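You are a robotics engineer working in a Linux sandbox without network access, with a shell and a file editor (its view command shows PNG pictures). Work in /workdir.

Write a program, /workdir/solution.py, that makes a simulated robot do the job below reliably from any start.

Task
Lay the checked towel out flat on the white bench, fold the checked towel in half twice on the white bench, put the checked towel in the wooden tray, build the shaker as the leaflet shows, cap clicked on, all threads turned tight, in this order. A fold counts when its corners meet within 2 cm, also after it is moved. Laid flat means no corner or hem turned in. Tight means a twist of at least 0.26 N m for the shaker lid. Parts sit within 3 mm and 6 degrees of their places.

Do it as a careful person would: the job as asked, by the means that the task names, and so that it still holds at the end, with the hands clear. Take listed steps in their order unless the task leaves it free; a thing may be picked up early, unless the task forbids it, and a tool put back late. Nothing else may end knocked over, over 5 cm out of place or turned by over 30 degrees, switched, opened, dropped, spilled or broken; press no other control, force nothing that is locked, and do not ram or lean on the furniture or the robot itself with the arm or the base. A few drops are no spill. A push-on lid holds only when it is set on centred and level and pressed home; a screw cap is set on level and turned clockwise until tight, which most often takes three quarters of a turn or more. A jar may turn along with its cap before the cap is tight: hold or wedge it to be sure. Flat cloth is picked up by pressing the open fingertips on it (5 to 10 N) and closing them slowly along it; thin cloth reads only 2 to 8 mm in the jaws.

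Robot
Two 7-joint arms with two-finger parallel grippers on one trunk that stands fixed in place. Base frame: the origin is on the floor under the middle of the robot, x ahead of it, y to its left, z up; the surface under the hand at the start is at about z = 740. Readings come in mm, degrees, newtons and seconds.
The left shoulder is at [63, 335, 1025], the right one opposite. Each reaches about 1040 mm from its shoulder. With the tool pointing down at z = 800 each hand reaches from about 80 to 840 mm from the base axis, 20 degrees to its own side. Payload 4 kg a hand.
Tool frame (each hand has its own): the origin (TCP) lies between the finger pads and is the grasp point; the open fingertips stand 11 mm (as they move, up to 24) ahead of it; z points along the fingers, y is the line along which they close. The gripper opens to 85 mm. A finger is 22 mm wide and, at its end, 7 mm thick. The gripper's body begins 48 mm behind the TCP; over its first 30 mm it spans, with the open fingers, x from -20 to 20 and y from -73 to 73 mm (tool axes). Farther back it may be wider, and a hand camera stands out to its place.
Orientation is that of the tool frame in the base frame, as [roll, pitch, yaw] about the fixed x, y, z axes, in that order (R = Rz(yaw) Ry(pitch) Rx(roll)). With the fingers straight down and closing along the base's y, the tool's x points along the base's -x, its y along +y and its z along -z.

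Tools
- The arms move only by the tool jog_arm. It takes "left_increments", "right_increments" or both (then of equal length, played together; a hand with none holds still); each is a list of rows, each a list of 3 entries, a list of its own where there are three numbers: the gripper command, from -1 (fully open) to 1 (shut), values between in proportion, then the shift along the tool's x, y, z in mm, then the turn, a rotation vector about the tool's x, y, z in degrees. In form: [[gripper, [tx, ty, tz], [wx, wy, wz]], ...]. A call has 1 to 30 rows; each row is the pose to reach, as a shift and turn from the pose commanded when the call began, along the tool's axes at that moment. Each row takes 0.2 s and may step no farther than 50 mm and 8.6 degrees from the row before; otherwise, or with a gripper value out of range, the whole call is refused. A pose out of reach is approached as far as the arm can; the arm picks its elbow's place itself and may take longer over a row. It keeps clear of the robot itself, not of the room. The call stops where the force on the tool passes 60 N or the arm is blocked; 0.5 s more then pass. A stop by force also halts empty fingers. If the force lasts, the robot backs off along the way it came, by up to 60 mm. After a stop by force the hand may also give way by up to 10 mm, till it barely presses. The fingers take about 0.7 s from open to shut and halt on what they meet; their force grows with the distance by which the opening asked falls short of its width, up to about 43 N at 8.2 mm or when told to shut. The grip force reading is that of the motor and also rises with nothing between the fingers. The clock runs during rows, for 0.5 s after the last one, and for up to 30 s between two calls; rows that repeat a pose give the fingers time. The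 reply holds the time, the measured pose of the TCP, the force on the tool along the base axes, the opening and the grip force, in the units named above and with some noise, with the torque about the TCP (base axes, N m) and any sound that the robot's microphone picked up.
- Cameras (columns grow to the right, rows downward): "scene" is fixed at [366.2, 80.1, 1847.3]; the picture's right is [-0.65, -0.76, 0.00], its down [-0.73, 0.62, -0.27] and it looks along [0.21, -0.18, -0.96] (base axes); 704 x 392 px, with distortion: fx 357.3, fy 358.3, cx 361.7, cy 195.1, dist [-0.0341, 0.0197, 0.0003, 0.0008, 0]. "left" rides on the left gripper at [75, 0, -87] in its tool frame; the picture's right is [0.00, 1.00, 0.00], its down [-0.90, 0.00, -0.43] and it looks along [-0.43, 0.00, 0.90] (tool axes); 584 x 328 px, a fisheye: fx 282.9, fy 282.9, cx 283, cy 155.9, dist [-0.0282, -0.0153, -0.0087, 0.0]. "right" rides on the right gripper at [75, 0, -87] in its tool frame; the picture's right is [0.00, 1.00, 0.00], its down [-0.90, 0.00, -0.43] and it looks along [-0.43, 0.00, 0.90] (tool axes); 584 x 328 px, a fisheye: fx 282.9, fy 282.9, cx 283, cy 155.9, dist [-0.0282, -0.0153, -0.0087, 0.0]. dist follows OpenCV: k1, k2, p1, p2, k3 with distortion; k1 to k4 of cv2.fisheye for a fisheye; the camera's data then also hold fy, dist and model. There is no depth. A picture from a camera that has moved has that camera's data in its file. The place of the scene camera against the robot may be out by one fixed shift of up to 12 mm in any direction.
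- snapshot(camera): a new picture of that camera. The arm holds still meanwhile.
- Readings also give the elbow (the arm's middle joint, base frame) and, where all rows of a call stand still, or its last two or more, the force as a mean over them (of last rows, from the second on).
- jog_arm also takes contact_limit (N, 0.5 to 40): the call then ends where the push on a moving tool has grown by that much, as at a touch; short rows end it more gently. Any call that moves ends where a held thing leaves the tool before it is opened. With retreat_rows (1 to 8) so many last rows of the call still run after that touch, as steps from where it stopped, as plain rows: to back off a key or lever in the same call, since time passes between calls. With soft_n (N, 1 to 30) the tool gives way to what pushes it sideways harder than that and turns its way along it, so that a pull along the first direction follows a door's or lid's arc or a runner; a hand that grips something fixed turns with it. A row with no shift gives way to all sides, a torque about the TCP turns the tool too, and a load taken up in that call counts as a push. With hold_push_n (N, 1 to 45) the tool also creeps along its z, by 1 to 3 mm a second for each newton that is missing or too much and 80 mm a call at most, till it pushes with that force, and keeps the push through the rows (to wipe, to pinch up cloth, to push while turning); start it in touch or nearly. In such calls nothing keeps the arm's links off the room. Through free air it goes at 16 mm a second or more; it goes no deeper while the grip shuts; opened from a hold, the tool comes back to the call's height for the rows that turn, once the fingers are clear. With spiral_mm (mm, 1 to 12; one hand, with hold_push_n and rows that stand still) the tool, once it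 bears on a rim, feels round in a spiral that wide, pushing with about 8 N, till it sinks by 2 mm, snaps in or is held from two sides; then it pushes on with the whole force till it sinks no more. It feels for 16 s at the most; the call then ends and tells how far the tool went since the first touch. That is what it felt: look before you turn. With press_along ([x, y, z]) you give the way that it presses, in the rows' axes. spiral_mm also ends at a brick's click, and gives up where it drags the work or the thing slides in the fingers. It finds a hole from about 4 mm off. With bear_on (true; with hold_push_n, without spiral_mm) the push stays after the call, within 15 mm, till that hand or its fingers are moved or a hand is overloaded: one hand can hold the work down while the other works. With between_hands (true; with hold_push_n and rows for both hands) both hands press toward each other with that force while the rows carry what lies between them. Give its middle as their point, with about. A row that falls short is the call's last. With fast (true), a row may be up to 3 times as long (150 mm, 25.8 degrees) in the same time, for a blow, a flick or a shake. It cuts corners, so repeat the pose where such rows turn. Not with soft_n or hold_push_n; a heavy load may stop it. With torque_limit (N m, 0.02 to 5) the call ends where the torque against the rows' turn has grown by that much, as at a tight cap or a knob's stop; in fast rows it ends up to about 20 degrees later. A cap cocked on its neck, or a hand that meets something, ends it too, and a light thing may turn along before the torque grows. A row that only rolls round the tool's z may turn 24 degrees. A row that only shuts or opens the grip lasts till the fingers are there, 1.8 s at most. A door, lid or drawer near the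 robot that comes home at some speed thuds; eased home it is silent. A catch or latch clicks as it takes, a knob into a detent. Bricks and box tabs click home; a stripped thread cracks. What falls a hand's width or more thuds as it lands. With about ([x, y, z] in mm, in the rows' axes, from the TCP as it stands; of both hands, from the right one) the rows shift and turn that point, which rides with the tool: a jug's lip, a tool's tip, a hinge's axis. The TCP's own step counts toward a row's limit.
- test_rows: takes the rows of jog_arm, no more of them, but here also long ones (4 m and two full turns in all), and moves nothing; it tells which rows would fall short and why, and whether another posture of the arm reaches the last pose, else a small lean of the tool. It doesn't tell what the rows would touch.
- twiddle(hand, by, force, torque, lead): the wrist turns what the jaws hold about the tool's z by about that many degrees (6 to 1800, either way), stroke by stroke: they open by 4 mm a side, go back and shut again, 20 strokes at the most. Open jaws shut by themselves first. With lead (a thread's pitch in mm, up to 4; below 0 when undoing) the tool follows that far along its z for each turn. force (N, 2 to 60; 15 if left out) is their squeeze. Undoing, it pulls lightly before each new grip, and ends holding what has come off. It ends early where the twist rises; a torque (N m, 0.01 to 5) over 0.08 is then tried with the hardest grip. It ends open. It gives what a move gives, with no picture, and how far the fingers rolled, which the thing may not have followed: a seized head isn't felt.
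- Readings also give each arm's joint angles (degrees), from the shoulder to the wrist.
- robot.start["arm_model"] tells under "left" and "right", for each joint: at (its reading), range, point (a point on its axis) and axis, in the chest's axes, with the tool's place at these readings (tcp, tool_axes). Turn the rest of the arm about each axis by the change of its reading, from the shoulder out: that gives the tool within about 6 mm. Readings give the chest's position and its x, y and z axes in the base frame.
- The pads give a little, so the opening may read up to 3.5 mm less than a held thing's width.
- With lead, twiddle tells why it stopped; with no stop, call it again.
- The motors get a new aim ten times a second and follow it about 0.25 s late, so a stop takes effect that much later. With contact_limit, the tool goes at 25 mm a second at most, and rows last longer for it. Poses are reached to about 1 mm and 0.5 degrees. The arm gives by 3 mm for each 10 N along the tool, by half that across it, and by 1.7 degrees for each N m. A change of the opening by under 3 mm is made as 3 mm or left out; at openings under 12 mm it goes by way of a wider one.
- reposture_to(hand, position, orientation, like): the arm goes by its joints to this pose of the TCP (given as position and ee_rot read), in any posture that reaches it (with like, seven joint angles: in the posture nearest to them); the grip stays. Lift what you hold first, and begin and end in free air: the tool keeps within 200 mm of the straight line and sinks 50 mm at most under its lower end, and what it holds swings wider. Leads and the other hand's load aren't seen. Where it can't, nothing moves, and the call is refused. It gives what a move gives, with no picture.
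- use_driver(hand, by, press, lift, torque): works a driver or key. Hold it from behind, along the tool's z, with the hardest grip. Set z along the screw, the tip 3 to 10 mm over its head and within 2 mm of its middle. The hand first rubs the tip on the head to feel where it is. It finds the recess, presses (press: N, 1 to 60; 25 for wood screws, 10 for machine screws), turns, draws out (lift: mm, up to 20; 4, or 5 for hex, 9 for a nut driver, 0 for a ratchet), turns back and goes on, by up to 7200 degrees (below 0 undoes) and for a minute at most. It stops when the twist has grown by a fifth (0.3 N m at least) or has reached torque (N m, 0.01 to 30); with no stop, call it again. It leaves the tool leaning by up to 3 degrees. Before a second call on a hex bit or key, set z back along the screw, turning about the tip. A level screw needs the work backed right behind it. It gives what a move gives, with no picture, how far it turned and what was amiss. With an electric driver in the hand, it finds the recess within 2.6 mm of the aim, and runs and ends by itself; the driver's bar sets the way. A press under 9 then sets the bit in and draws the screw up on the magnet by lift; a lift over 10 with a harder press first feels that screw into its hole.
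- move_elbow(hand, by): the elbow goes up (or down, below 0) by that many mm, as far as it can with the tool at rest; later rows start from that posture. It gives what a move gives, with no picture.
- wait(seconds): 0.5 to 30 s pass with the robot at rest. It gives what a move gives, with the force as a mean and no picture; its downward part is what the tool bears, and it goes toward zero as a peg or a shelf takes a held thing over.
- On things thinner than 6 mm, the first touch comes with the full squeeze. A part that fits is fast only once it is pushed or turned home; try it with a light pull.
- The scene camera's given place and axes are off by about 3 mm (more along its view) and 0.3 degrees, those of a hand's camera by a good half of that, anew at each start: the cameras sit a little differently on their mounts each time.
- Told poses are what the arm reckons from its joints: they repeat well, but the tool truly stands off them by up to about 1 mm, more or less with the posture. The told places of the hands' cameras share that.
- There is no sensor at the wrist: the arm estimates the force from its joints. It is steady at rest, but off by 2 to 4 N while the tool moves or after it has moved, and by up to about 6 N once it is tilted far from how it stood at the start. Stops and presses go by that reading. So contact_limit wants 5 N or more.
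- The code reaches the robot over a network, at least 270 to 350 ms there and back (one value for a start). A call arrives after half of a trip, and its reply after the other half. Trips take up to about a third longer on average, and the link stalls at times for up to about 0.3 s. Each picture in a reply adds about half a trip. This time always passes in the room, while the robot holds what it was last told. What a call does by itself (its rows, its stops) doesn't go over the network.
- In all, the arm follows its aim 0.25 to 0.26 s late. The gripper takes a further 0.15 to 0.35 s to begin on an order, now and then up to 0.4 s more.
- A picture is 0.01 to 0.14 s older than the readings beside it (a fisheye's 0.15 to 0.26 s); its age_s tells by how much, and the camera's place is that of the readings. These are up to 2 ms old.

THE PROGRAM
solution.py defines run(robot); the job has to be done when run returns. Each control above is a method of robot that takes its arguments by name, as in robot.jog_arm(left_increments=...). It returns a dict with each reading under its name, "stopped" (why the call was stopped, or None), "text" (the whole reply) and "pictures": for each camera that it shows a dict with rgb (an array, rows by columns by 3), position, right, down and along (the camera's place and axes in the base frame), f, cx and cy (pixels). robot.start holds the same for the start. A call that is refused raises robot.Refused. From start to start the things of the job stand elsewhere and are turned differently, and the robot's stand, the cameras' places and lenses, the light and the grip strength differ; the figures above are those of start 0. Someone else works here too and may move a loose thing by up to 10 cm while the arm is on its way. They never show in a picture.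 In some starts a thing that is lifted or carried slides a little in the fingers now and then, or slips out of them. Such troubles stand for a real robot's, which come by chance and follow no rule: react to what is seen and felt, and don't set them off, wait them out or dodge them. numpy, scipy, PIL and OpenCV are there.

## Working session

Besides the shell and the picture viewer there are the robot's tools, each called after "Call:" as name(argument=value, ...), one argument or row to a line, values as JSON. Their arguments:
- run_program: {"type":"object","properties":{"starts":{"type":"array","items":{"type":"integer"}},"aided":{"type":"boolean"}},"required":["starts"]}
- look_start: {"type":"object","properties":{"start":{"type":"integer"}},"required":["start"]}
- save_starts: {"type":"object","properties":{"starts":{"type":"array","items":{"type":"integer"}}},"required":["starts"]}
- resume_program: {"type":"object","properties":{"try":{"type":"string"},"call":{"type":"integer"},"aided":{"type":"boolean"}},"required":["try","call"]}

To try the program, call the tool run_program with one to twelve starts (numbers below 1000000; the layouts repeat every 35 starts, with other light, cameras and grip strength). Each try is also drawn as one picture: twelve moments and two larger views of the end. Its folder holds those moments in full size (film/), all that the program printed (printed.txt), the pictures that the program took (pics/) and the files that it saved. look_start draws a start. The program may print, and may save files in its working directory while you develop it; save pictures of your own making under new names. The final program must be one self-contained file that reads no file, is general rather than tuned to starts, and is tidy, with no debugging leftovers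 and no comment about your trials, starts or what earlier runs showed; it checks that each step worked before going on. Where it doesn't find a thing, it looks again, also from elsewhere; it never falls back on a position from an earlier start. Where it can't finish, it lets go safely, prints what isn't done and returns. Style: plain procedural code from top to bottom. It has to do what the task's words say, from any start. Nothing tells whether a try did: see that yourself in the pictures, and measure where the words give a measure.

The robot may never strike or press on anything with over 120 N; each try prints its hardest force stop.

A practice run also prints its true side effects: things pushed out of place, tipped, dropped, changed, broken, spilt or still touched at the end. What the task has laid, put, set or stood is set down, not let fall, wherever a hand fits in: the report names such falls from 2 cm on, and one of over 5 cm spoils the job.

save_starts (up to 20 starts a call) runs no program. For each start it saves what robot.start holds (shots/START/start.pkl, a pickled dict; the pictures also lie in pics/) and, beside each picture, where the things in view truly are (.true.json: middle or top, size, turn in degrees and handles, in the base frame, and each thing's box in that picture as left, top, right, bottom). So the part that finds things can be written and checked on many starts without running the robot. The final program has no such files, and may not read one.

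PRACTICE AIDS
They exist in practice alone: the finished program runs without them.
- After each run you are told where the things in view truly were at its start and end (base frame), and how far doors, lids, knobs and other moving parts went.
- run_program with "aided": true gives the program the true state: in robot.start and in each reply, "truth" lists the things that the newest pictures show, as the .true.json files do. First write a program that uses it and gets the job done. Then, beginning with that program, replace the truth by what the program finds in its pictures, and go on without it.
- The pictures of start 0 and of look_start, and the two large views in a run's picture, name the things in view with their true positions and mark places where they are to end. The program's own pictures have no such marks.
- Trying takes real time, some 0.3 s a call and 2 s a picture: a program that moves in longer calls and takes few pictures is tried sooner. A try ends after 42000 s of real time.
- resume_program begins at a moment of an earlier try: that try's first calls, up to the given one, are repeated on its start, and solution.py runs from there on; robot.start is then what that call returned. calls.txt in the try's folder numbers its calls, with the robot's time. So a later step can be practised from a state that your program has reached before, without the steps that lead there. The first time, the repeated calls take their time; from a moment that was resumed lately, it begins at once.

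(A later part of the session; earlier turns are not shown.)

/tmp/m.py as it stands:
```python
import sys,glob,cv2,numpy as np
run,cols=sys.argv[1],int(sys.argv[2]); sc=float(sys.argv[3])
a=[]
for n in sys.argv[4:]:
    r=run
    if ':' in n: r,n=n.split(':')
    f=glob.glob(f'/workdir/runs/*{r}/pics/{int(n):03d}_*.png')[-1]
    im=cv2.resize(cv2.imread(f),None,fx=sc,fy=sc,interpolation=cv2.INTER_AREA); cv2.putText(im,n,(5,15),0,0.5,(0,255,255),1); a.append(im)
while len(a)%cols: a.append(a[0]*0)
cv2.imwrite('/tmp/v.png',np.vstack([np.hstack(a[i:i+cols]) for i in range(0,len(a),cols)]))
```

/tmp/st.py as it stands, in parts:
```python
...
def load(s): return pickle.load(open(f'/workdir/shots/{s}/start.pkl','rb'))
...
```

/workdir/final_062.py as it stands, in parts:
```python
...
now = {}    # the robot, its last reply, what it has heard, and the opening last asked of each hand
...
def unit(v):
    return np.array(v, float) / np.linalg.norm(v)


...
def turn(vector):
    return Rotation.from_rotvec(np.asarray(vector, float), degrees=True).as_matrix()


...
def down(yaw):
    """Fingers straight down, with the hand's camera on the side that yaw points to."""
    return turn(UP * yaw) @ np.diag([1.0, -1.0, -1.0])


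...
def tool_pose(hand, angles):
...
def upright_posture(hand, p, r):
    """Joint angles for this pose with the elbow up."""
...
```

```bash
cd /workdir; cat src/z_dev.py; sed -n 225,300p runs/062_start1188/calls.txt | cut -c1-260; ls runs/062_start1188 runs/062_start1188/pics | tail -40
```

```text
import time, traceback
LOG = open("log.txt", "w")
DEV = dict(n=0, pics=0, tag="", t0=time.time())
SHORT = {"wire mixing ball": "ball", "strainer": "strainer", "carry ring": "ring", "shaker lid": "lid", "spout cap": "cap", "shaker bottle": "bottle"}


class Cap(BaseException):
    pass


def log(*a):
    print(*a, file=LOG, flush=True)


def log_reply(control, arguments, reply):
    DEV["n"] += 1
    if reply["t"] > CAP:
        raise Cap()
    who = [f.name for f in traceback.extract_stack()[:-2] if f.name not in ("play", "move", "call")][-2:]
    for h in HANDS:
        if arguments.get("hand") == h or h + "_increments" in arguments:
            log(DEV["n"], "t", reply["t"], h[0], reply[h + "_position"], [round(v) for v in reply[h + "_ee_rot"]], "F", reply[h + "_force"], "gap", reply[h + "_finger_gap"], reply[h + "_finger_force"], "q", [round(v) for v in reply[h + "_joint angles"]], "el", [round(v) for v in reply[h + "_elbow"]], "/".join(who), reply["stopped"] or "")
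    for text in reply["text"].split("\n"):
        if text and not text.startswith(("t:", "left_", "right_", "chest", "left joints allow", "right joints allow", "hardest", "stops so far", "stopped")):
            log("    !!", text)


def mark(tag):
    DEV["tag"] = tag


def log_snap(hand, reply):
    DEV["n"] += 1
    log(DEV["n"], "snap", hand, gap(hand), DEV["tag"])
    for t in reply.get("truth", []):
        if t["name"] == "checked towel":
            log("   TW", DEV["tag"], DEV["n"], [[int(a) for a in c] for c in t["own_corners"]], t["lies_open"], t["top_z"])
        elif t["name"] in SHORT:
            log("   AT", SHORT[t["name"]], t["centre"], t["tilt"], t["yaw"], t["foot_top_z"])
        elif t["name"] == "shaker leaflet":
            log("   LF", t["centre"], t["yaw"], t["tilt"])
        elif t["name"] == "linen tray":
            log("   TR", t["top"], t["yaw"] + 90)


def tw(tag, hand):
    mark(tag)
    snap(hand)
    mark("")


def which(robot):
    st = robot.start
    v = np.array(st["left_position"][:2] + st["right_position"][:2] + list(st["pictures"]["scene"]["position"]) + list(st["pictures"]["right"]["position"]) + list(st["pictures"]["left"]["position"]))
    s = min(TAB, key=lambda s: np.linalg.norm(np.array(TAB[s]) - v))
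    return s if np.linalg.norm(np.array(TAB[s]) - v) < 2 else None


def dump_towel():
    p = np.array([scene["edge"] + 200, scene["middle"][1] - 280, 1000])
    rise(); swing("right", p, lean("right", p, 0))
    p = np.r_[scene["middle"] + [0, 100], 1000]
    move("left", np.r_[max(pos("left")[0], 380), pos("left")[1], 960]); swing("left", p, lean("left", p, -90)); jaws("left", 85)
    outline = towel_outline([snap("left")], scene["middle"], 330)
    if outline is not None and outline.mean(0)[1] < tray_rim(0, 500):
        c = outline[np.linalg.norm(outline - outline.mean(0), axis=1).argmin()]
        pinch({"left": (c, -90)}, 60)
        sweep({"left": np.r_[c, 1130]}, 9)
        sweep({"left": np.r_[scene["tray"][0] + [0, 60], 1130]}, 9)
        sweep({"left": np.r_[scene["tray"][0] + [0, 40], 830]}, 8)
        let_go(["left"], 50, 160)


def trials(name, offsets):
    grip = None
    for off in offsets:
        if grip is None:
            grip = grasp(name)
            if not bring(name, grip, scene["work"]):
                grip = None
                continue
        work = scene["work"]
        scene["work"] = work + off
        ok = seat(name, grip)
        scene["work"] = work
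        log("    >> TRIAL", name, off, ok)
        if ok:
            z = TOP + SEATS[name][0] + grip[2] + 0.3
            play({"right": [(np.r_[work + grip[:2], z], rot("right"), 72)] * 4 + [(np.r_[work + grip[:2], z], rot("right"), 0)] * 5})
            if off is offsets[-1]:
                jaws("right", 72); rise(); del loose[name]
                return
            move("right", pos("right") + 45 * UP, step=10)
        else:
            rise(TOP + 190 + grip[2])
            set_down(name, grip, side_place())
            grip = None


def trial_run(v):
    stand_bottle()
    fit("strainer", set_on)
    true_up_camera()
    for name in ("ring", "lid"):
        if v.get(name):
            trials(name, v[name])


def cap_trial():
    stand_bottle()
    for k in range(CAPS):
        grip = grasp("cap")
        log("    >> TILT", scene["tilt"])
        tip_over(grip)
    locate("cap")


FORCE = PEEK = False
STOP_L1 = -1


def dev_run(steps):
    s = which(now["robot"])
    v = VARIANTS.get(s, {})
    globals().update(v)
    log("    >> variant", s, v)
    try:
        try:
            if v.get("SKIP"):
                make_room(find_scene())
                raise Trouble("skipped")
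            for name, step in steps[:4]:
                log("    >> STEP", name, now["reply"]["t"])
                step()
        except Trouble as e:
            log("    !! TROUBLE", e, [f.name for f in traceback.extract_tb(e.__traceback__)])
            print("TROUBLE", e)
            if not v.get("SKIP"):
                tw("trouble", "left"); snap("right")
                let_go_safely()
            if not TOWEL_ONLY:
                dump_towel()
        if not TOWEL_ONLY:
            log("    >> STEP shaker", now["reply"]["t"])
            cap_trial() if v.get("CAPS") else trial_run(v) if v.get("ring") or v.get("lid") else build_shaker()
        log("    >> STEP end", now["reply"]["t"])
    except Cap:
        log("    !! CAP")
    except Exception as e:
        log("    !! EXC", traceback.format_exc())
        print("EXC", traceback.format_exc().split("\n")[-2][:100])
        let_go_safely()
225 542.3 s reposture_to
226 543.9 s jog_arm
227 544.5 s snapshot
228 546.7 s reposture_to
229 547.8 s jog_arm
230 548.1 s snapshot
231 550.0 s jog_arm
232 552.5 s jog_arm
233 554.7 s reposture_to
234 555.8 s jog_arm
235 556.2 s snapshot
236 560.0 s reposture_to
237 562.0 s jog_arm
238 568.1 s jog_arm
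239 569.4 s jog_arm
240 571.4 s jog_arm
241 575.1 s jog_arm
242 580.7 s jog_arm
243 584.0 s jog_arm
244 585.9 s jog_arm
245 587.5 s jog_arm
246 590.9 s reposture_to
247 592.5 s jog_arm
248 592.9 s snapshot
249 594.6 s jog_arm
250 600.0 s jog_arm
251 601.3 s jog_arm
252 603.3 s jog_arm
253 607.3 s jog_arm
254 609.7 s jog_arm
255 611.4 s jog_arm
256 613.5 s jog_arm
257 615.0 s jog_arm
258 615.5 s snapshot
259 617.4 s jog_arm
260 623.6 s jog_arm
261 624.9 s jog_arm
262 627.0 s jog_arm
263 630.5 s jog_arm
264 635.0 s jog_arm
265 636.8 s jog_arm
266 696.8 s twiddle
267 698.4 s jog_arm
268 699.9 s jog_arm
269 708.2 s reposture_to
270 709.8 s jog_arm
271 710.2 s snapshot
272 711.9 s jog_arm
273 717.9 s jog_arm
274 719.2 s jog_arm
275 721.3 s jog_arm
276 724.8 s jog_arm
277 726.9 s jog_arm
278 728.5 s jog_arm
279 728.9 s snapshot
280 730.1 s jog_arm
281 730.5 s snapshot
282 736.4 s reposture_to
283 737.8 s jog_arm
284 744.1 s jog_arm
285 745.4 s jog_arm
286 747.1 s jog_arm
287 749.4 s jog_arm
288 750.5 s jog_arm
289 762.0 s reposture_to
290 767.8 s jog_arm
291 769.2 s jog_arm
292 770.9 s jog_arm
293 773.2 s jog_arm
294 775.0 s jog_arm
295 777.0 s jog_arm
296 778.6 s jog_arm
297 780.5 s jog_arm
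162_left.json
162_left.png
165_right.json
165_right.png
168_right.json
168_right.png
171_right.json
171_right.png
185_right.json
185_right.png
198_right.json
198_right.png
216_right.json
216_right.png
226_right.json
226_right.png
234_right.json
234_right.png
246_right.json
246_right.png
257_right.json
257_right.png
260_right.json
260_right.png
272_right.json
272_right.png
275_right.json
275_right.png
280_right.json
280_right.png
294_right.json
294_right.png
305_right.json
305_right.png
320_right.json
320_right.png
328_right.json
328_right.png
330_right.json
330_right.png
```

```bash
cd /workdir; ls runs/062_start1188 runs/062_start1188/film; cat runs/062_start1188/printed.txt; python3 /tmp/m.py 062_start1188 3 0.8 257 260 272 275 280 294 305 320 328 330; ls runs/*.png runs/062* -d | head -30
```

```text
runs/062_start1188:
calls.txt
film
film.png
pics
printed.txt
solution.py

runs/062_start1188/film:
00_0s.png
01_27s.png
02_67s.png
03_97s.png
04_128s.png
05_187s.png
06_235s.png
07_332s.png
08_414s.png
09_510s.png
10_736s.png
11_781s.png
The right hand could not be drawn back.
Stopped: an arm met something on its way. Not done: building the shaker.
runs/062_start1179
runs/062_start1180
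runs/062_start1181
runs/062_start1182
runs/062_start1183
runs/062_start1184
runs/062_start1185
runs/062_start1186
runs/062_start1187
runs/062_start1188
runs/062_start1189
runs/062_start1205ls: cannot access 'runs/*.png': No such file or directory
```

View /tmp/v.png

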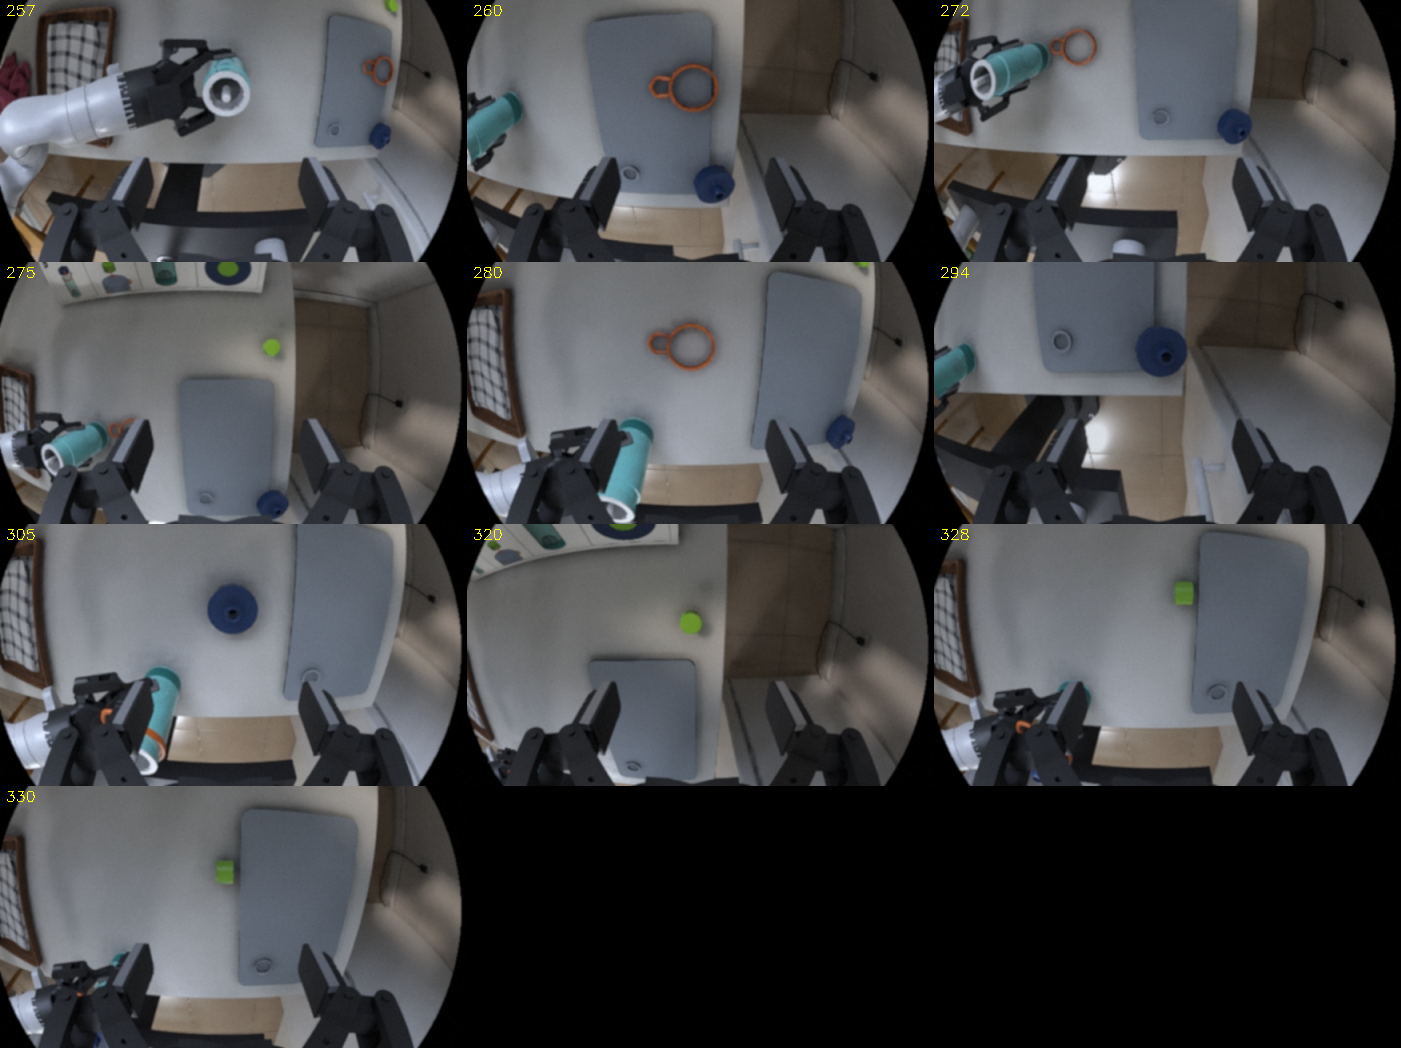

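```bash
cd /workdir; python3 - <<'E'
from PIL import Image
a=[Image.open(f'runs/062_start1188/film/{n}') for n in ('10_736s.png','11_781s.png')]
print(a[0].size)
w,h=a[0].size
o=Image.new('RGB',(2*w,h)); o.paste(a[0],(0,0)); o.paste(a[1],(w,0)); o.save('/tmp/v.png')
E
```

```text
(640, 400)
```

View /tmp/v.png

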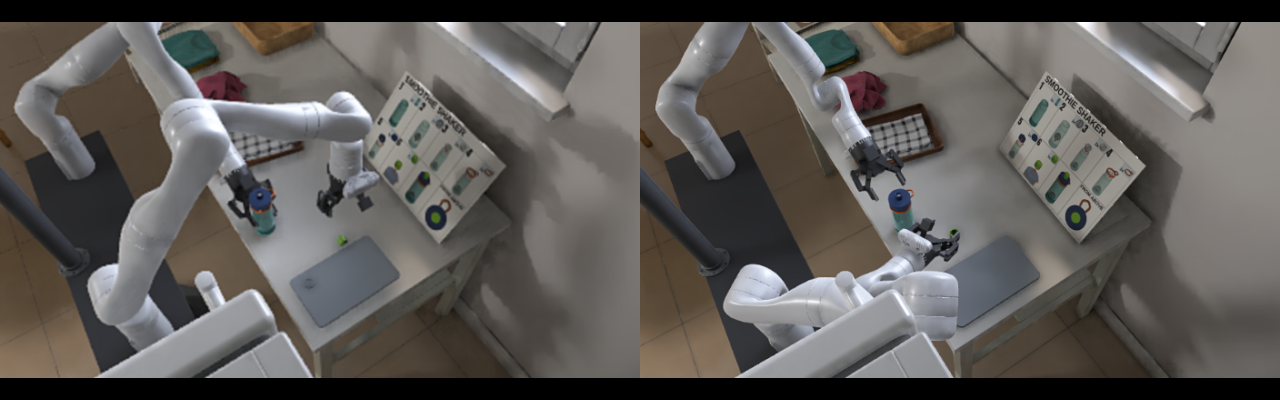

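View /workdir/runs/062_start1188/film.png

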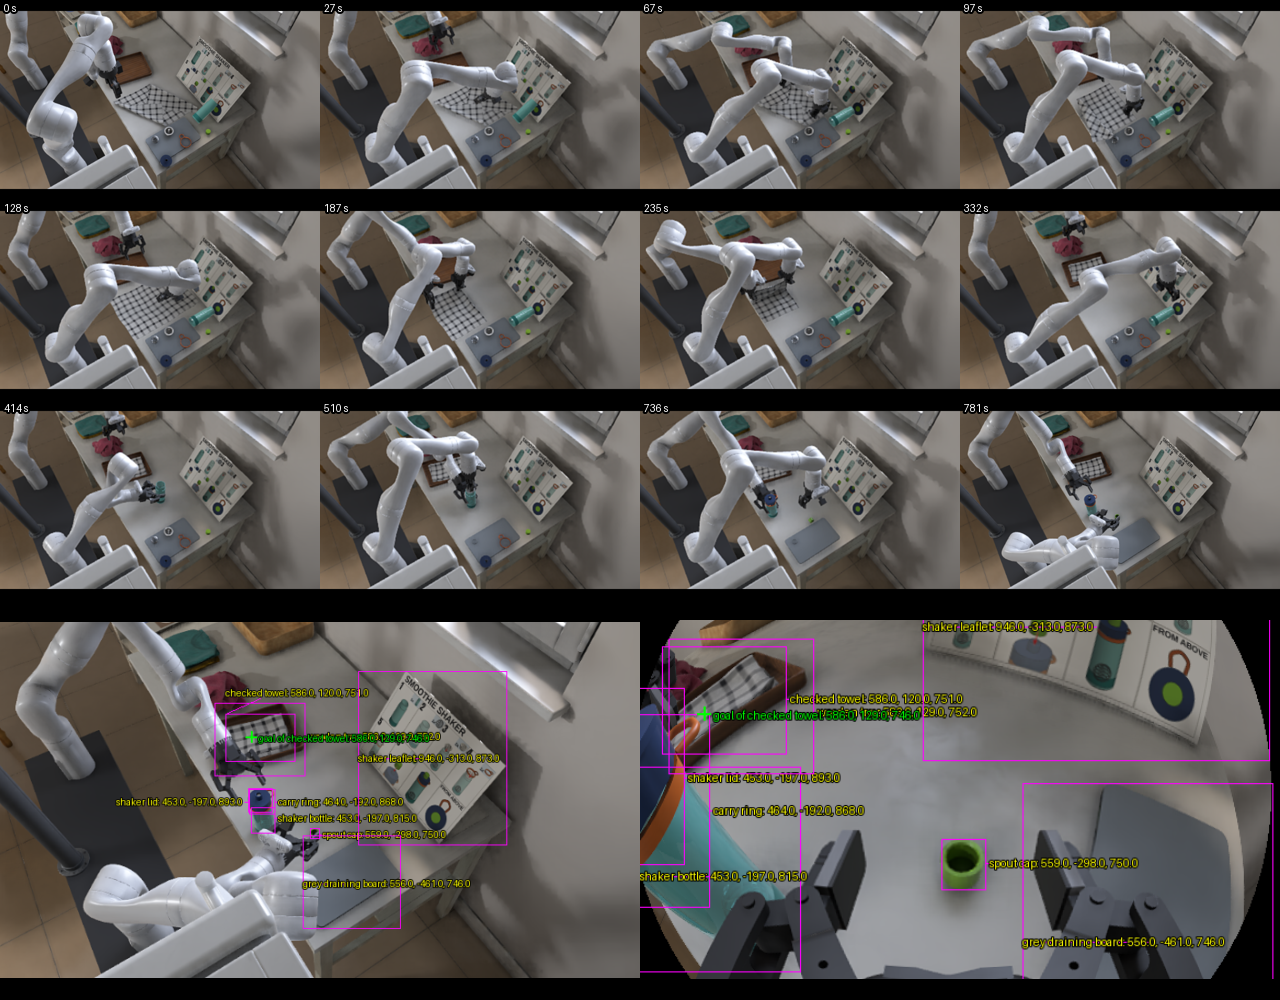

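```bash
cd /workdir; cat /tmp/st.py | head -40; ls shots | head -50 | tr '\n' ' '; python3 - <<'E'
import pickle
s=pickle.load(open('/workdir/shots/0/start.pkl','rb')) if __import__('os').path.exists('/workdir/shots/0/start.pkl') else None
print(s['arm_model']['right'])
E
```

```text
import pickle,glob,sys,numpy as np
B={0:(680,210),1:(730,210),2:(730,110),3:(730,210),4:(680,210),5:(730,160),6:(680,210),7:(680,210),8:(730,210),9:(630,110),10:(630,210),11:(630,110),12:(680,210),13:(630,210),14:(630,210),15:(730,160),16:(680,160),17:(580,110),18:(730,260),19:(680,160),20:(580,160),21:(680,160),22:(680,160),23:(680,110),24:(630,160),25:(730,160),26:(730,160),27:(730,260),28:(680,160),29:(730,260),30:(580,210),31:(680,160),32:(730,260),33:(730,110),34:(730,260)}
def load(s): return pickle.load(open(f'/workdir/shots/{s}/start.pkl','rb'))
def allstarts(): return sorted(int(f.split('/')[-2]) for f in glob.glob('/workdir/shots/*/start.pkl'))
if __name__=='__main__':
  lo=int(sys.argv[1])
  for s in allstarts():
    if s<lo: continue
    d=load(s); r=lambda v:[round(a) for a in v]
    print(s,s%35,B[s%35],r(d['right_position']),r(d['right_elbow']),r(d['right_joint angles'][:4]),'|',r(d['left_position']),r(d['left_joint angles'][:3]))
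0 1 10 1023 1034 1035 1041 1045 1046 1048 1049 106 107 11 1149 1158 1168 1170 1177 118 12 13 14 141 142 15 153 16 17 18 188 19 2 20 21 2113 2115 2118 2127 2129 2148 2150 2153 2162 2164 2183 2185 2188 2197 2199 {'at': [-30.87, 19.78, -52.69, 83.7, 15.72, 84.19, 158.25], 'range': [[-175.0, 175.0], [-126.0, 126.0], [-175.0, 175.0], [2.0, 145.0], [-175.0, 175.0], [-117.0, 117.0], [-175.0, 175.0]], 'point': [[60.0, -330.0, -128.4], [57.2, -334.6, 0.0], [115.1, -376.6, 198.0], [174.1, -407.4, 397.6], [364.6, -324.8, 378.4], [462.4, -285.5, 367.7], [462.5, -285.4, 200.3]], 'axis': [[0.0, 0.0, 1.0], [0.513, 0.8584, 0.0], [-0.2905, 0.1736, -0.941], [-0.3315, 0.9043, 0.2692], [-0.9241, -0.3687, 0.1007], [-0.3706, 0.9288, -0.0003], [-0.0007, 0.0001, 1.0]], 'slides': [False, False, False, False, False, False, False], 'tcp': [462.6, -285.4, 58.2], 'tool_axes': [[-1.0, -0.0001, -0.0007], [-0.0001, 1.0, -0.0001], [0.0007, -0.0001, -1.0]]}
```

```bash
cd /workdir; cat > /tmp/kin.py <<'E'
import sys,pickle,numpy as np
sys.path.insert(0,'/workdir')
import final_062 as S
class R: pass
r=R(); r.start=pickle.load(open('/workdir/shots/0/start.pkl','rb')); S.now['robot']=r
def joints(hand,angles):
    model=r.start['arm_model'][hand]
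    R_,p=np.eye(3),np.array(r.start['chest position'],float); out=[]
    for axis,point,at,angle in zip(model['axis'],model['point'],model['at'],angles):
        out.append(p+R_@point)
        step=S.turn(S.unit(axis)*(angle-at))
        p,R_=p+R_@(point-step@point),R_@step
    return out
if __name__=='__main__':
  for yaw,pitch in ((25,-68),(25,-55),(45,-68),(60,-68)):
    print('yaw',yaw,'pitch',pitch)
    for x in (500,560,590,620,690):
      for y in (-180,-290,-400):
        ro=S.turn(yaw*S.UP)@S.turn([0,pitch,0])@S.down(0)
        s=''
        for z in (810,755):
            p=np.array([x,y,z])-16*ro[:,2]
            q=S.upright_posture('right',p,ro); pp,rr=S.tool_pose('right',q)
            s+=f" | q {np.round(q).astype(int)} el {joints('right',q)[3].round()} miss {np.linalg.norm(pp-p):.0f}"
        print(x,y,s)
E
python3 /tmp/kin.py
```

```text
yaw 25 pitch -68
500 -180  | q [-56 123 -74 142   2 -66 118] el [ 251. -631.  801.] miss 49 | q [-54 123 -57 142  20 -72 106] el [ 261. -624.  800.] miss 23
500 -290  | q [-85 122 -80 142 -29 -48 145] el [  81. -688.  804.] miss 24 | q [-80 111 -55 142  13 -46 108] el [ 119. -720.  877.] miss 8
500 -400  | q [-52  61  -2 139  68 -73  21] el [ 284. -624. 1226.] miss 0 | q [-50  72   0 135  67 -77  26] el [ 312. -640. 1158.] miss 0
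560 -180  | q [-44 107 -72 142   1 -77  98] el [ 344. -618.  908.] miss 5 | q [   5   75    0  140   18 -101   11] el [ 464. -298. 1136.] miss 0
560 -290  | q [-21  63   0 142  42 -86  18] el [ 406. -471. 1218.] miss 0 | q [-21  73   0 137  42 -90  22] el [ 432. -482. 1148.] miss 0
560 -400  | q [-41  59   0 132  63 -73  11] el [ 328. -572. 1240.] miss 0 | q [-41  69   0 128  61 -75  16] el [ 351. -593. 1178.] miss 0
590 -180  | q [  5  61   0 139  19 -88   7] el [ 429. -305. 1226.] miss 0 | q [  5  72   0 135  19 -93   9] el [ 458. -303. 1158.] miss 0
590 -290  | q [-19  61   0 137  41 -81  12] el [ 404. -455. 1231.] miss 0 | q [-22  71  -3 133  40 -83  19] el [ 426. -484. 1164.] miss 0
590 -400  | q [-38  59   0 128  61 -71   6] el [ 340. -554. 1244.] miss 0 | q [-38  68   0 124  59 -74  11] el [ 364. -573. 1184.] miss 0
620 -180  | q [  4  60   0 134  19 -81   5] el [ 422. -309. 1237.] miss 0 | q [  4  69   0 130  19 -87   7] el [ 453. -306. 1173.] miss 0
620 -290  | q [-17  59   0 132  40 -77   8] el [ 403. -442. 1240.] miss 0 | q [-17  69   0 128  39 -81  11] el [ 433. -451. 1177.] miss 0
620 -400  | q [-35  58   0 123  59 -69   2] el [ 351. -538. 1246.] miss 0 | q [-35  67   0 120  58 -72   6] el [ 375. -555. 1189.] miss 0
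690 -180  | q [  3  58   0 122  22 -68   0] el [ 417. -314. 1246.] miss 0 | q [  3  67   0 119  21 -73   2] el [ 446. -312. 1190.] miss 0
690 -290  | q [-14  58   0 120  39 -67  -1] el [ 406. -422. 1246.] miss 0 | q [-14  67   0 117  38 -71   2] el [ 434. -429. 1191.] miss 0
690 -400  | q [ -29   59    0  113 -123   63  172] el [ 372. -509. 1243.] miss 0 | q [ -23   67    8  110 -126   72  172] el [ 414. -487. 1189.] miss 0
yaw 25 pitch -55
500 -180  | q [-38  91 -83 142 -33 -77  94] el [ 384. -598. 1024.] miss 33 | q [-42 116 -83 142 -19 -85 113] el [ 335. -592.  843.] miss 28
500 -290  | q [-69  92 -81 142 -36 -52 116] el [ 200. -727. 1015.] miss 22 | q [-72 113 -80 142 -30 -61 131] el [ 167. -704.  865.] miss 16
500 -400  | q [-43  48   0 140  63 -58   8] el [ 283. -546. 1308.] miss 0 | q [-43  59   0 138  59 -63  17] el [ 320. -579. 1243.] miss 0
560 -180  | q [  8  48   0 141  16 -64   3] el [ 370. -292. 1307.] miss 0 | q [  8  59   0 139  15 -73   6] el [ 419. -285. 1240.] miss 0
560 -290  | q [-16  48   0 140  38 -61   6] el [ 357. -421. 1308.] miss 0 | q [-16  59   0 138  35 -68  12] el [ 404. -434. 1242.] miss 0
560 -400  | q [-35  47   0 131  61 -54  -2] el [ 308. -513. 1311.] miss 0 | q [-35  57   0 130  57 -58   7] el [ 344. -539. 1254.] miss 0
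590 -180  | q [  7  47   0 136  17 -58   1] el [ 367. -297. 1311.] miss 0 | q [  7  58   0 134  16 -66   4] el [ 413. -291. 1249.] miss 0
590 -290  | q [-14  47   0 135  39 -57   1] el [ 357. -412. 1311.] miss 0 | q [-14  57   0 133  36 -63   7] el [ 402. -423. 1251.] miss 0
590 -400  | q [ -29   47    4  127 -118   55  172] el [ 327. -486. 1309.] miss 0 | q [-33  57   0 125  57 -56   2] el [ 353. -524. 1256.] miss 0
620 -180  | q [  6  47   0 131  19 -53  -1] el [ 367. -301. 1311.] miss 0 | q [  6  57   0 129  17 -60   2] el [ 411. -296. 1254.] miss 0
620 -290  | q [-13  47   0 129  40 -52  -3] el [ 359. -405. 1311.] miss 0 | q [-13  57   0 128  36 -59   3] el [ 402. -415. 1255.] miss 0
620 -400  | q [ -30   48    0  122 -119   50  169] el [ 328. -491. 1306.] miss 0 | q [-30  57   0 120  57 -53  -3] el [ 362. -511. 1256.] miss 0
690 -180  | q [  5  49   0 118  24 -42  -7] el [ 375. -306. 1302.] miss 0 | q [  5  57   0 116  22 -49  -3] el [ 412. -303. 1254.] miss 0
690 -290  | q [-11  49   0 117  44 -44 -12] el [ 370. -395. 1301.] miss 0 | q [-11  57   0 115  39 -49  -6] el [ 406. -401. 1253.] miss 0
690 -400  | q [ -25   50    0  110 -116   44  158] el [ 351. -473. 1293.] miss 0 | q [ -25   58    0  109 -121   47  166] el [ 380. -487. 1248.] miss 0
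yaw 45 pitch -68
500 -180  | q [-44  73 -36 142  42 -54  50] el [ 345. -614. 1149.] miss 1 | q [-19  74  -4 139  54 -82  31] el [ 440. -469. 1141.] miss 0
500 -290  | q [-38  60   0 135  77 -71  15] el [ 345. -556. 1236.] miss 0 | q [-39  70  -1 131  75 -71  21] el [ 365. -580. 1172.] miss 0
500 -400  | q [-51  58   0 121  97 -68  -1] el [ 278. -613. 1246.] miss 0 | q [-51  67   0 118  95 -68   5] el [ 296. -636. 1190.] miss 0
560 -180  | q [-13  59   0 133  54 -75  11] el [ 412. -415. 1239.] miss 0 | q [-13  69   0 129  53 -78  16] el [ 442. -422. 1175.] miss 0
560 -290  | q [-31  58   0 126  75 -69   4] el [ 363. -521. 1245.] miss 0 | q [-31  67   0 122  73 -71  10] el [ 389. -537. 1187.] miss 0
560 -400  | q [-45  59   0 113 -87  68 171] el [ 311. -587. 1243.] miss 0 | q [-45  67   0 110  91 -68  -3] el [ 330. -606. 1191.] miss 0
590 -180  | q [-12  59   0 128  55 -72   6] el [ 410. -407. 1244.] miss 0 | q [-12  68   0 124  53 -75  10] el [ 440. -413. 1184.] miss 0
590 -290  | q [-29  58   0 121  74 -68  -1] el [ 370. -507. 1246.] miss 0 | q [-29  67   0 118  72 -69   5] el [ 396. -521. 1190.] miss 0
590 -400  | q [-46  60  -5 109 -86  63 167] el [ 309. -593. 1238.] miss 0 | q [-42  67   0 106  90 -68  -7] el [ 344. -593. 1189.] miss 0
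620 -180  | q [-11  58   0 123  55 -69   1] el [ 410. -401. 1246.] miss 0 | q [-11  67   0 119  54 -72   5] el [ 439. -406. 1189.] miss 0
620 -290  | q [-27  58   0 116  74 -66  -6] el [ 378. -496. 1245.] miss 0 | q [-27  67   0 113  72 -68   0] el [ 403. -509. 1191.] miss 0
620 -400  | q [-39  60   0 105 -89  67 163] el [ 338. -565. 1235.] miss 0 | q [-39  67   0 102 -91  67 168] el [ 357. -581. 1186.] miss 0
690 -180  | q [  -9   59    0  110 -122   62  170] el [ 416. -390. 1240.] miss 0 | q [  -6   67    4  107 -125   68  172] el [ 445. -373. 1189.] miss 0
690 -290  | q [ -23   60    0  104 -105   63  163] el [ 394. -476. 1234.] miss 0 | q [ -23   68    0  101 -108   64  168] el [ 417. -485. 1185.] miss 0
690 -400  | q [-34  63   0  93 -90  66 154] el [ 365. -545. 1218.] miss 0 | q [-34  70   0  90 -92  66 158] el [ 382. -557. 1172.] miss 0
yaw 60 pitch -68
500 -180  | q [-21  59   0 130  78 -70  10] el [ 394. -466. 1242.] miss 0 | q [-21  68   0 127  76 -71  16] el [ 422. -477. 1181.] miss 0
500 -290  | q [-38  58   0 121  98 -68  -1] el [ 340. -552. 1246.] miss 0 | q [-38  67   0 117  96 -68   4] el [ 363. -570. 1190.] miss 0
500 -400  | q [-49  60   0 106 -66  73 166] el [ 294. -608. 1237.] miss 0 | q [-57  68 -11 103 -61  63 166] el [ 271. -659. 1182.] miss 0
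560 -180  | q [-18  58   0 120  79 -68  -2] el [ 399. -445. 1246.] miss 0 | q [-18  67   0 117  76 -69   4] el [ 426. -454. 1191.] miss 0
560 -290  | q [-33  59  -1 111 -83  68 170] el [ 358. -533. 1242.] miss 0 | q [-32  67   0 108  94 -68  -5] el [ 383. -542. 1190.] miss 0
560 -400  | q [-44  61   0  98 -69  74 159] el [ 324. -589. 1226.] miss 0 | q [-45  69  -3  95 -69  71 162] el [ 331. -613. 1178.] miss 0
590 -180  | q [-17  59   0 115  79 -67  -7] el [ 402. -437. 1244.] miss 0 | q [-17  67   0 112  77 -68  -2] el [ 429. -445. 1191.] miss 0
590 -290  | q [-31  60   0 106 -84  69 165] el [ 370. -519. 1237.] miss 0 | q [-34  68  -5 103 -83  64 170] el [ 379. -552. 1186.] miss 0
590 -400  | q [-41  63   0  93 -71  75 155] el [ 337. -581. 1218.] miss 0 | q [-41  70   0  90 -72  73 159] el [ 353. -594. 1172.] miss 0
620 -180  | q [ -15   59    0  109 -100   66  168] el [ 407. -431. 1240.] miss 0 | q [-15  67   0 106  78 -66  -7] el [ 432. -438. 1189.] miss 0
620 -290  | q [-29  61  -1 101 -84  68 160] el [ 378. -514. 1230.] miss 0 | q [-31  68  -4  98 -84  65 165] el [ 391. -537. 1181.] miss 0
620 -400  | q [-43  64  -7  88 -67  70 149] el [ 332. -594. 1207.] miss 0 | q [-39  71   0  85 -73  74 155] el [ 365. -585. 1163.] miss 0
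690 -180  | q [-13  62   0  96 -97  63 156] el [ 420. -420. 1222.] miss 0 | q [-14  69  -2  93 -98  62 161] el [ 439. -434. 1175.] miss 0
690 -290  | q [-25  64   0  88 -83  68 149] el [ 400. -496. 1208.] miss 0 | q [-25  71   0  85 -85  68 154] el [ 418. -502. 1163.] miss 0
690 -400  | q [-39  69  -7  74 -67  71 139] el [ 363. -578. 1179.] miss 0 | q [-39  75  -7  71 -67  70 143] el [ 374. -587. 1134.] miss 0
```

```bash
cd /workdir; cat /tmp/r5.py; ls runs | cut -d_ -f1 | sort | uniq -c | tail -22; for n in 056 057 058 059 060 061; do echo == $n; python3 /tmp/r5.py $n v; done
```

```text
import glob,re,ast,numpy as np,itertools,sys
tw=lambda l: np.array(ast.literal_eval(re.search(r'\[\[.*\]\]',l)[0]))
mx=lambda c: round(max(np.linalg.norm(a-b) for a,b in itertools.combinations(c,2)))
rows=[]
for n in sys.argv[1].split(','):
  for f in sorted(glob.glob(f'/workdir/runs/{int(n):03d}_*/log.txt')):
    L=open(f).read().split('\n')
    def dd(tag,k=-1):
        P=[l for l in L if 'TW '+tag in l]
        return tw(P[k]) if P else None
    a=dd('f2 top',0); p=dd('packet',0); e=dd('end',0)
    if e is None: continue
    tr=[l for l in L if l.strip().startswith('TR')][-1]; ang=np.radians(float(tr.split()[-1])); R=np.array([[np.cos(ang),np.sin(ang)],[-np.sin(ang),np.cos(ang)]])
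    r=np.r_[(a[3]-a[0])[:2],(p[0]-p[1])[:2],(p[3]-p[1])[:2],(p[2]-p[1])[:2],mx(p),R@(e[0]-e[1])[:2],R@(e[3]-e[1])[:2],R@(e[2]-e[1])[:2],mx(e)].round().astype(int)
    rows.append(r)
    if len(sys.argv)>2: print(f.split('/')[-2],r)
print('top D-A | packet A-B, D-B, C-B, max | end A-B, D-B, C-B, max')
np.set_printoptions(linewidth=200,suppress=True)
print(len(rows)); print(np.mean(rows,0).round(1)); print(np.std(rows,0).round(1))
     12 037
      1 038
     12 039
     12 040
     12 041
      2 042
     12 043
     12 044
     12 045
     12 046
     12 047
     12 048
     12 049
     10 050
     12 051
     12 052
     12 053
     12 054
     12 055
      2 057
     12 061
     12 062
== 056
top D-A | packet A-B, D-B, C-B, max | end A-B, D-B, C-B, max
0
nan
nan
== 057
top D-A | packet A-B, D-B, C-B, max | end A-B, D-B, C-B, max
0
nan
nan
== 058
top D-A | packet A-B, D-B, C-B, max | end A-B, D-B, C-B, max
0
nan
nan
== 059
top D-A | packet A-B, D-B, C-B, max | end A-B, D-B, C-B, max
0
nan
nan
== 060
top D-A | packet A-B, D-B, C-B, max | end A-B, D-B, C-B, max
0
nan
nan
== 061
061_start1149 [-3 -1  1  3 -1 -3 -4  4  8 -5  2 -5 -4 -4  3  8]
061_start1168 [ 0 -8  7  1 11 -1  0 -6 12  4  0  7 -2  0 -3  8]
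061_start1169 [ 1 -1 -4 13 -3  4  0  1 18 -7 15 -6  4  0  2 18]
061_start2127 [ -5 -10   3   4   4  -8   1  -3  12  -6   7   3  -9   3  -1  19]
061_start2129 [-2 -1 -6  7 -2 -4  1 -3 15 -7  9 -2 -3  1 -1 14]
061_start2220 [ -5  -3  -4   2  -1   0   1  -7  11 -11   0   1  -2  -1  -4  12]
061_start3023 [ -1  -1  -6  14  -7   6  -2  -2  20 -10  16  -8   6  -2   1  19]
061_start3025 [ -1 -12   0  -5   2 -15   2  -3  15   1  -5   3 -15   2   0  15]
061_start3028 [ 10 -10  12  -9  17 -17   1  -7  24  14  -8  23 -16   3  -5  28]
061_start3040 [  0   0  -6  10  -4   0   2  -5  18 -18  14 -13  -1   2  -3  26]
061_start3044 [ 0 -1 -8 11 -3 -1 -5  2 14 -6 13 -2  1 -3  3 14]
top D-A | packet A-B, D-B, C-B, max | end A-B, D-B, C-B, max
11
[-0.5 -4.4 -1.   4.6  1.2 -3.5 -0.3 -2.6 15.2 -4.6  5.7  0.1 -3.7  0.1 -0.7 16.5]
[3.8 4.4 6.  7.  6.8 6.9 2.3 3.5 4.3 8.1 8.  9.  6.7 2.3 2.7 6.2]
numpy/_core/fromnumeric.py:3860: RuntimeWarning: Mean of empty slice.
  return _methods._mean(a, axis=axis, dtype=dtype,
numpy/_core/_methods.py:144: RuntimeWarning: invalid value encountered in scalar divide
  ret = ret.dtype.type(ret / rcount)
numpy/_core/_methods.py:222: RuntimeWarning: Degrees of freedom <= 0 for slice
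  ret = _var(a, axis=axis, dtype=dtype, out=out, ddof=ddof,
numpy/_core/_methods.py:180: RuntimeWarning: invalid value encountered in divide
  arrmean = um.true_divide(arrmean, div, out=arrmean,
numpy/_core/_methods.py:214: RuntimeWarning: invalid value encountered in scalar divide
  ret = ret.dtype.type(ret / rcount)
numpy/_core/fromnumeric.py:3860: RuntimeWarning: Mean of empty slice.
  return _methods._mean(a, axis=axis, dtype=dtype,
numpy/_core/_methods.py:144: RuntimeWarning: invalid value encountered in scalar divide
  ret = ret.dtype.type(ret / rcount)
numpy/_core/_methods.py:222: RuntimeWarning: Degrees of freedom <= 0 for slice
  ret = _var(a, axis=axis, dtype=dtype, out=out, ddof=ddof,
numpy/_core/_methods.py:180: RuntimeWarning: invalid value encountered in divide
  arrmean = um.true_divide(arrmean, div, out=arrmean,
numpy/_core/_methods.py:214: RuntimeWarning: invalid value encountered in scalar divide
  ret = ret.dtype.type(ret / rcount)
numpy/_core/fromnumeric.py:3860: RuntimeWarning: Mean of empty slice.
  return _methods._mean(a, axis=axis, dtype=dtype,
numpy/_core/_methods.py:144: RuntimeWarning: invalid value encountered in scalar divide
  ret = ret.dtype.type(ret / rcount)
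numpy/_core/_methods.py:222: RuntimeWarning: Degrees of freedom <= 0 for slice
  ret = _var(a, axis=axis, dtype=dtype, out=out, ddof=ddof,
numpy/_core/_methods.py:180: RuntimeWarning: invalid value encountered in divide
  arrmean = um.true_divide(arrmean, div, out=arrmean,
numpy/_core/_methods.py:214: RuntimeWarning: invalid value encountered in scalar divide
  ret = ret.dtype.type(ret / rcount)
numpy/_core/fromnumeric.py:3860: RuntimeWarning: Mean of empty slice.
  return _methods._mean(a, axis=axis, dtype=dtype,
numpy/_core/_methods.py:144: RuntimeWarning: invalid value encountered in scalar divide
  ret = ret.dtype.type(ret / rcount)
numpy/_core/_methods.py:222: RuntimeWarning: Degrees of freedom <= 0 for slice
  ret = _var(a, axis=axis, dtype=dtype, out=out, ddof=ddof,
numpy/_core/_methods.py:180: RuntimeWarning: invalid value encountered in divide
  arrmean = um.true_divide(arrmean, div, out=arrmean,
numpy/_core/_methods.py:214: RuntimeWarning: invalid value encountered in scalar divide
  ret = ret.dtype.type(ret / rcount)
numpy/_core/fromnumeric.py:3860: RuntimeWarning: Mean of empty slice.
  return _methods._mean(a, axis=axis, dtype=dtype,
numpy/_core/_methods.py:144: RuntimeWarning: invalid value encountered in scalar divide
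  ret = ret.dtype.type(ret / rcount)
numpy/_core/_methods.py:222: RuntimeWarning: Degrees of freedom <= 0 for slice
  ret = _var(a, axis=axis, dtype=dtype, out=out, ddof=ddof,
numpy/_core/_methods.py:180: RuntimeWarning: invalid value encountered in divide
  arrmean = um.true_divide(arrmean, div, out=arrmean,
numpy/_core/_methods.py:214: RuntimeWarning: invalid value encountered in scalar divide
  ret = ret.dtype.type(ret / rcount)
```

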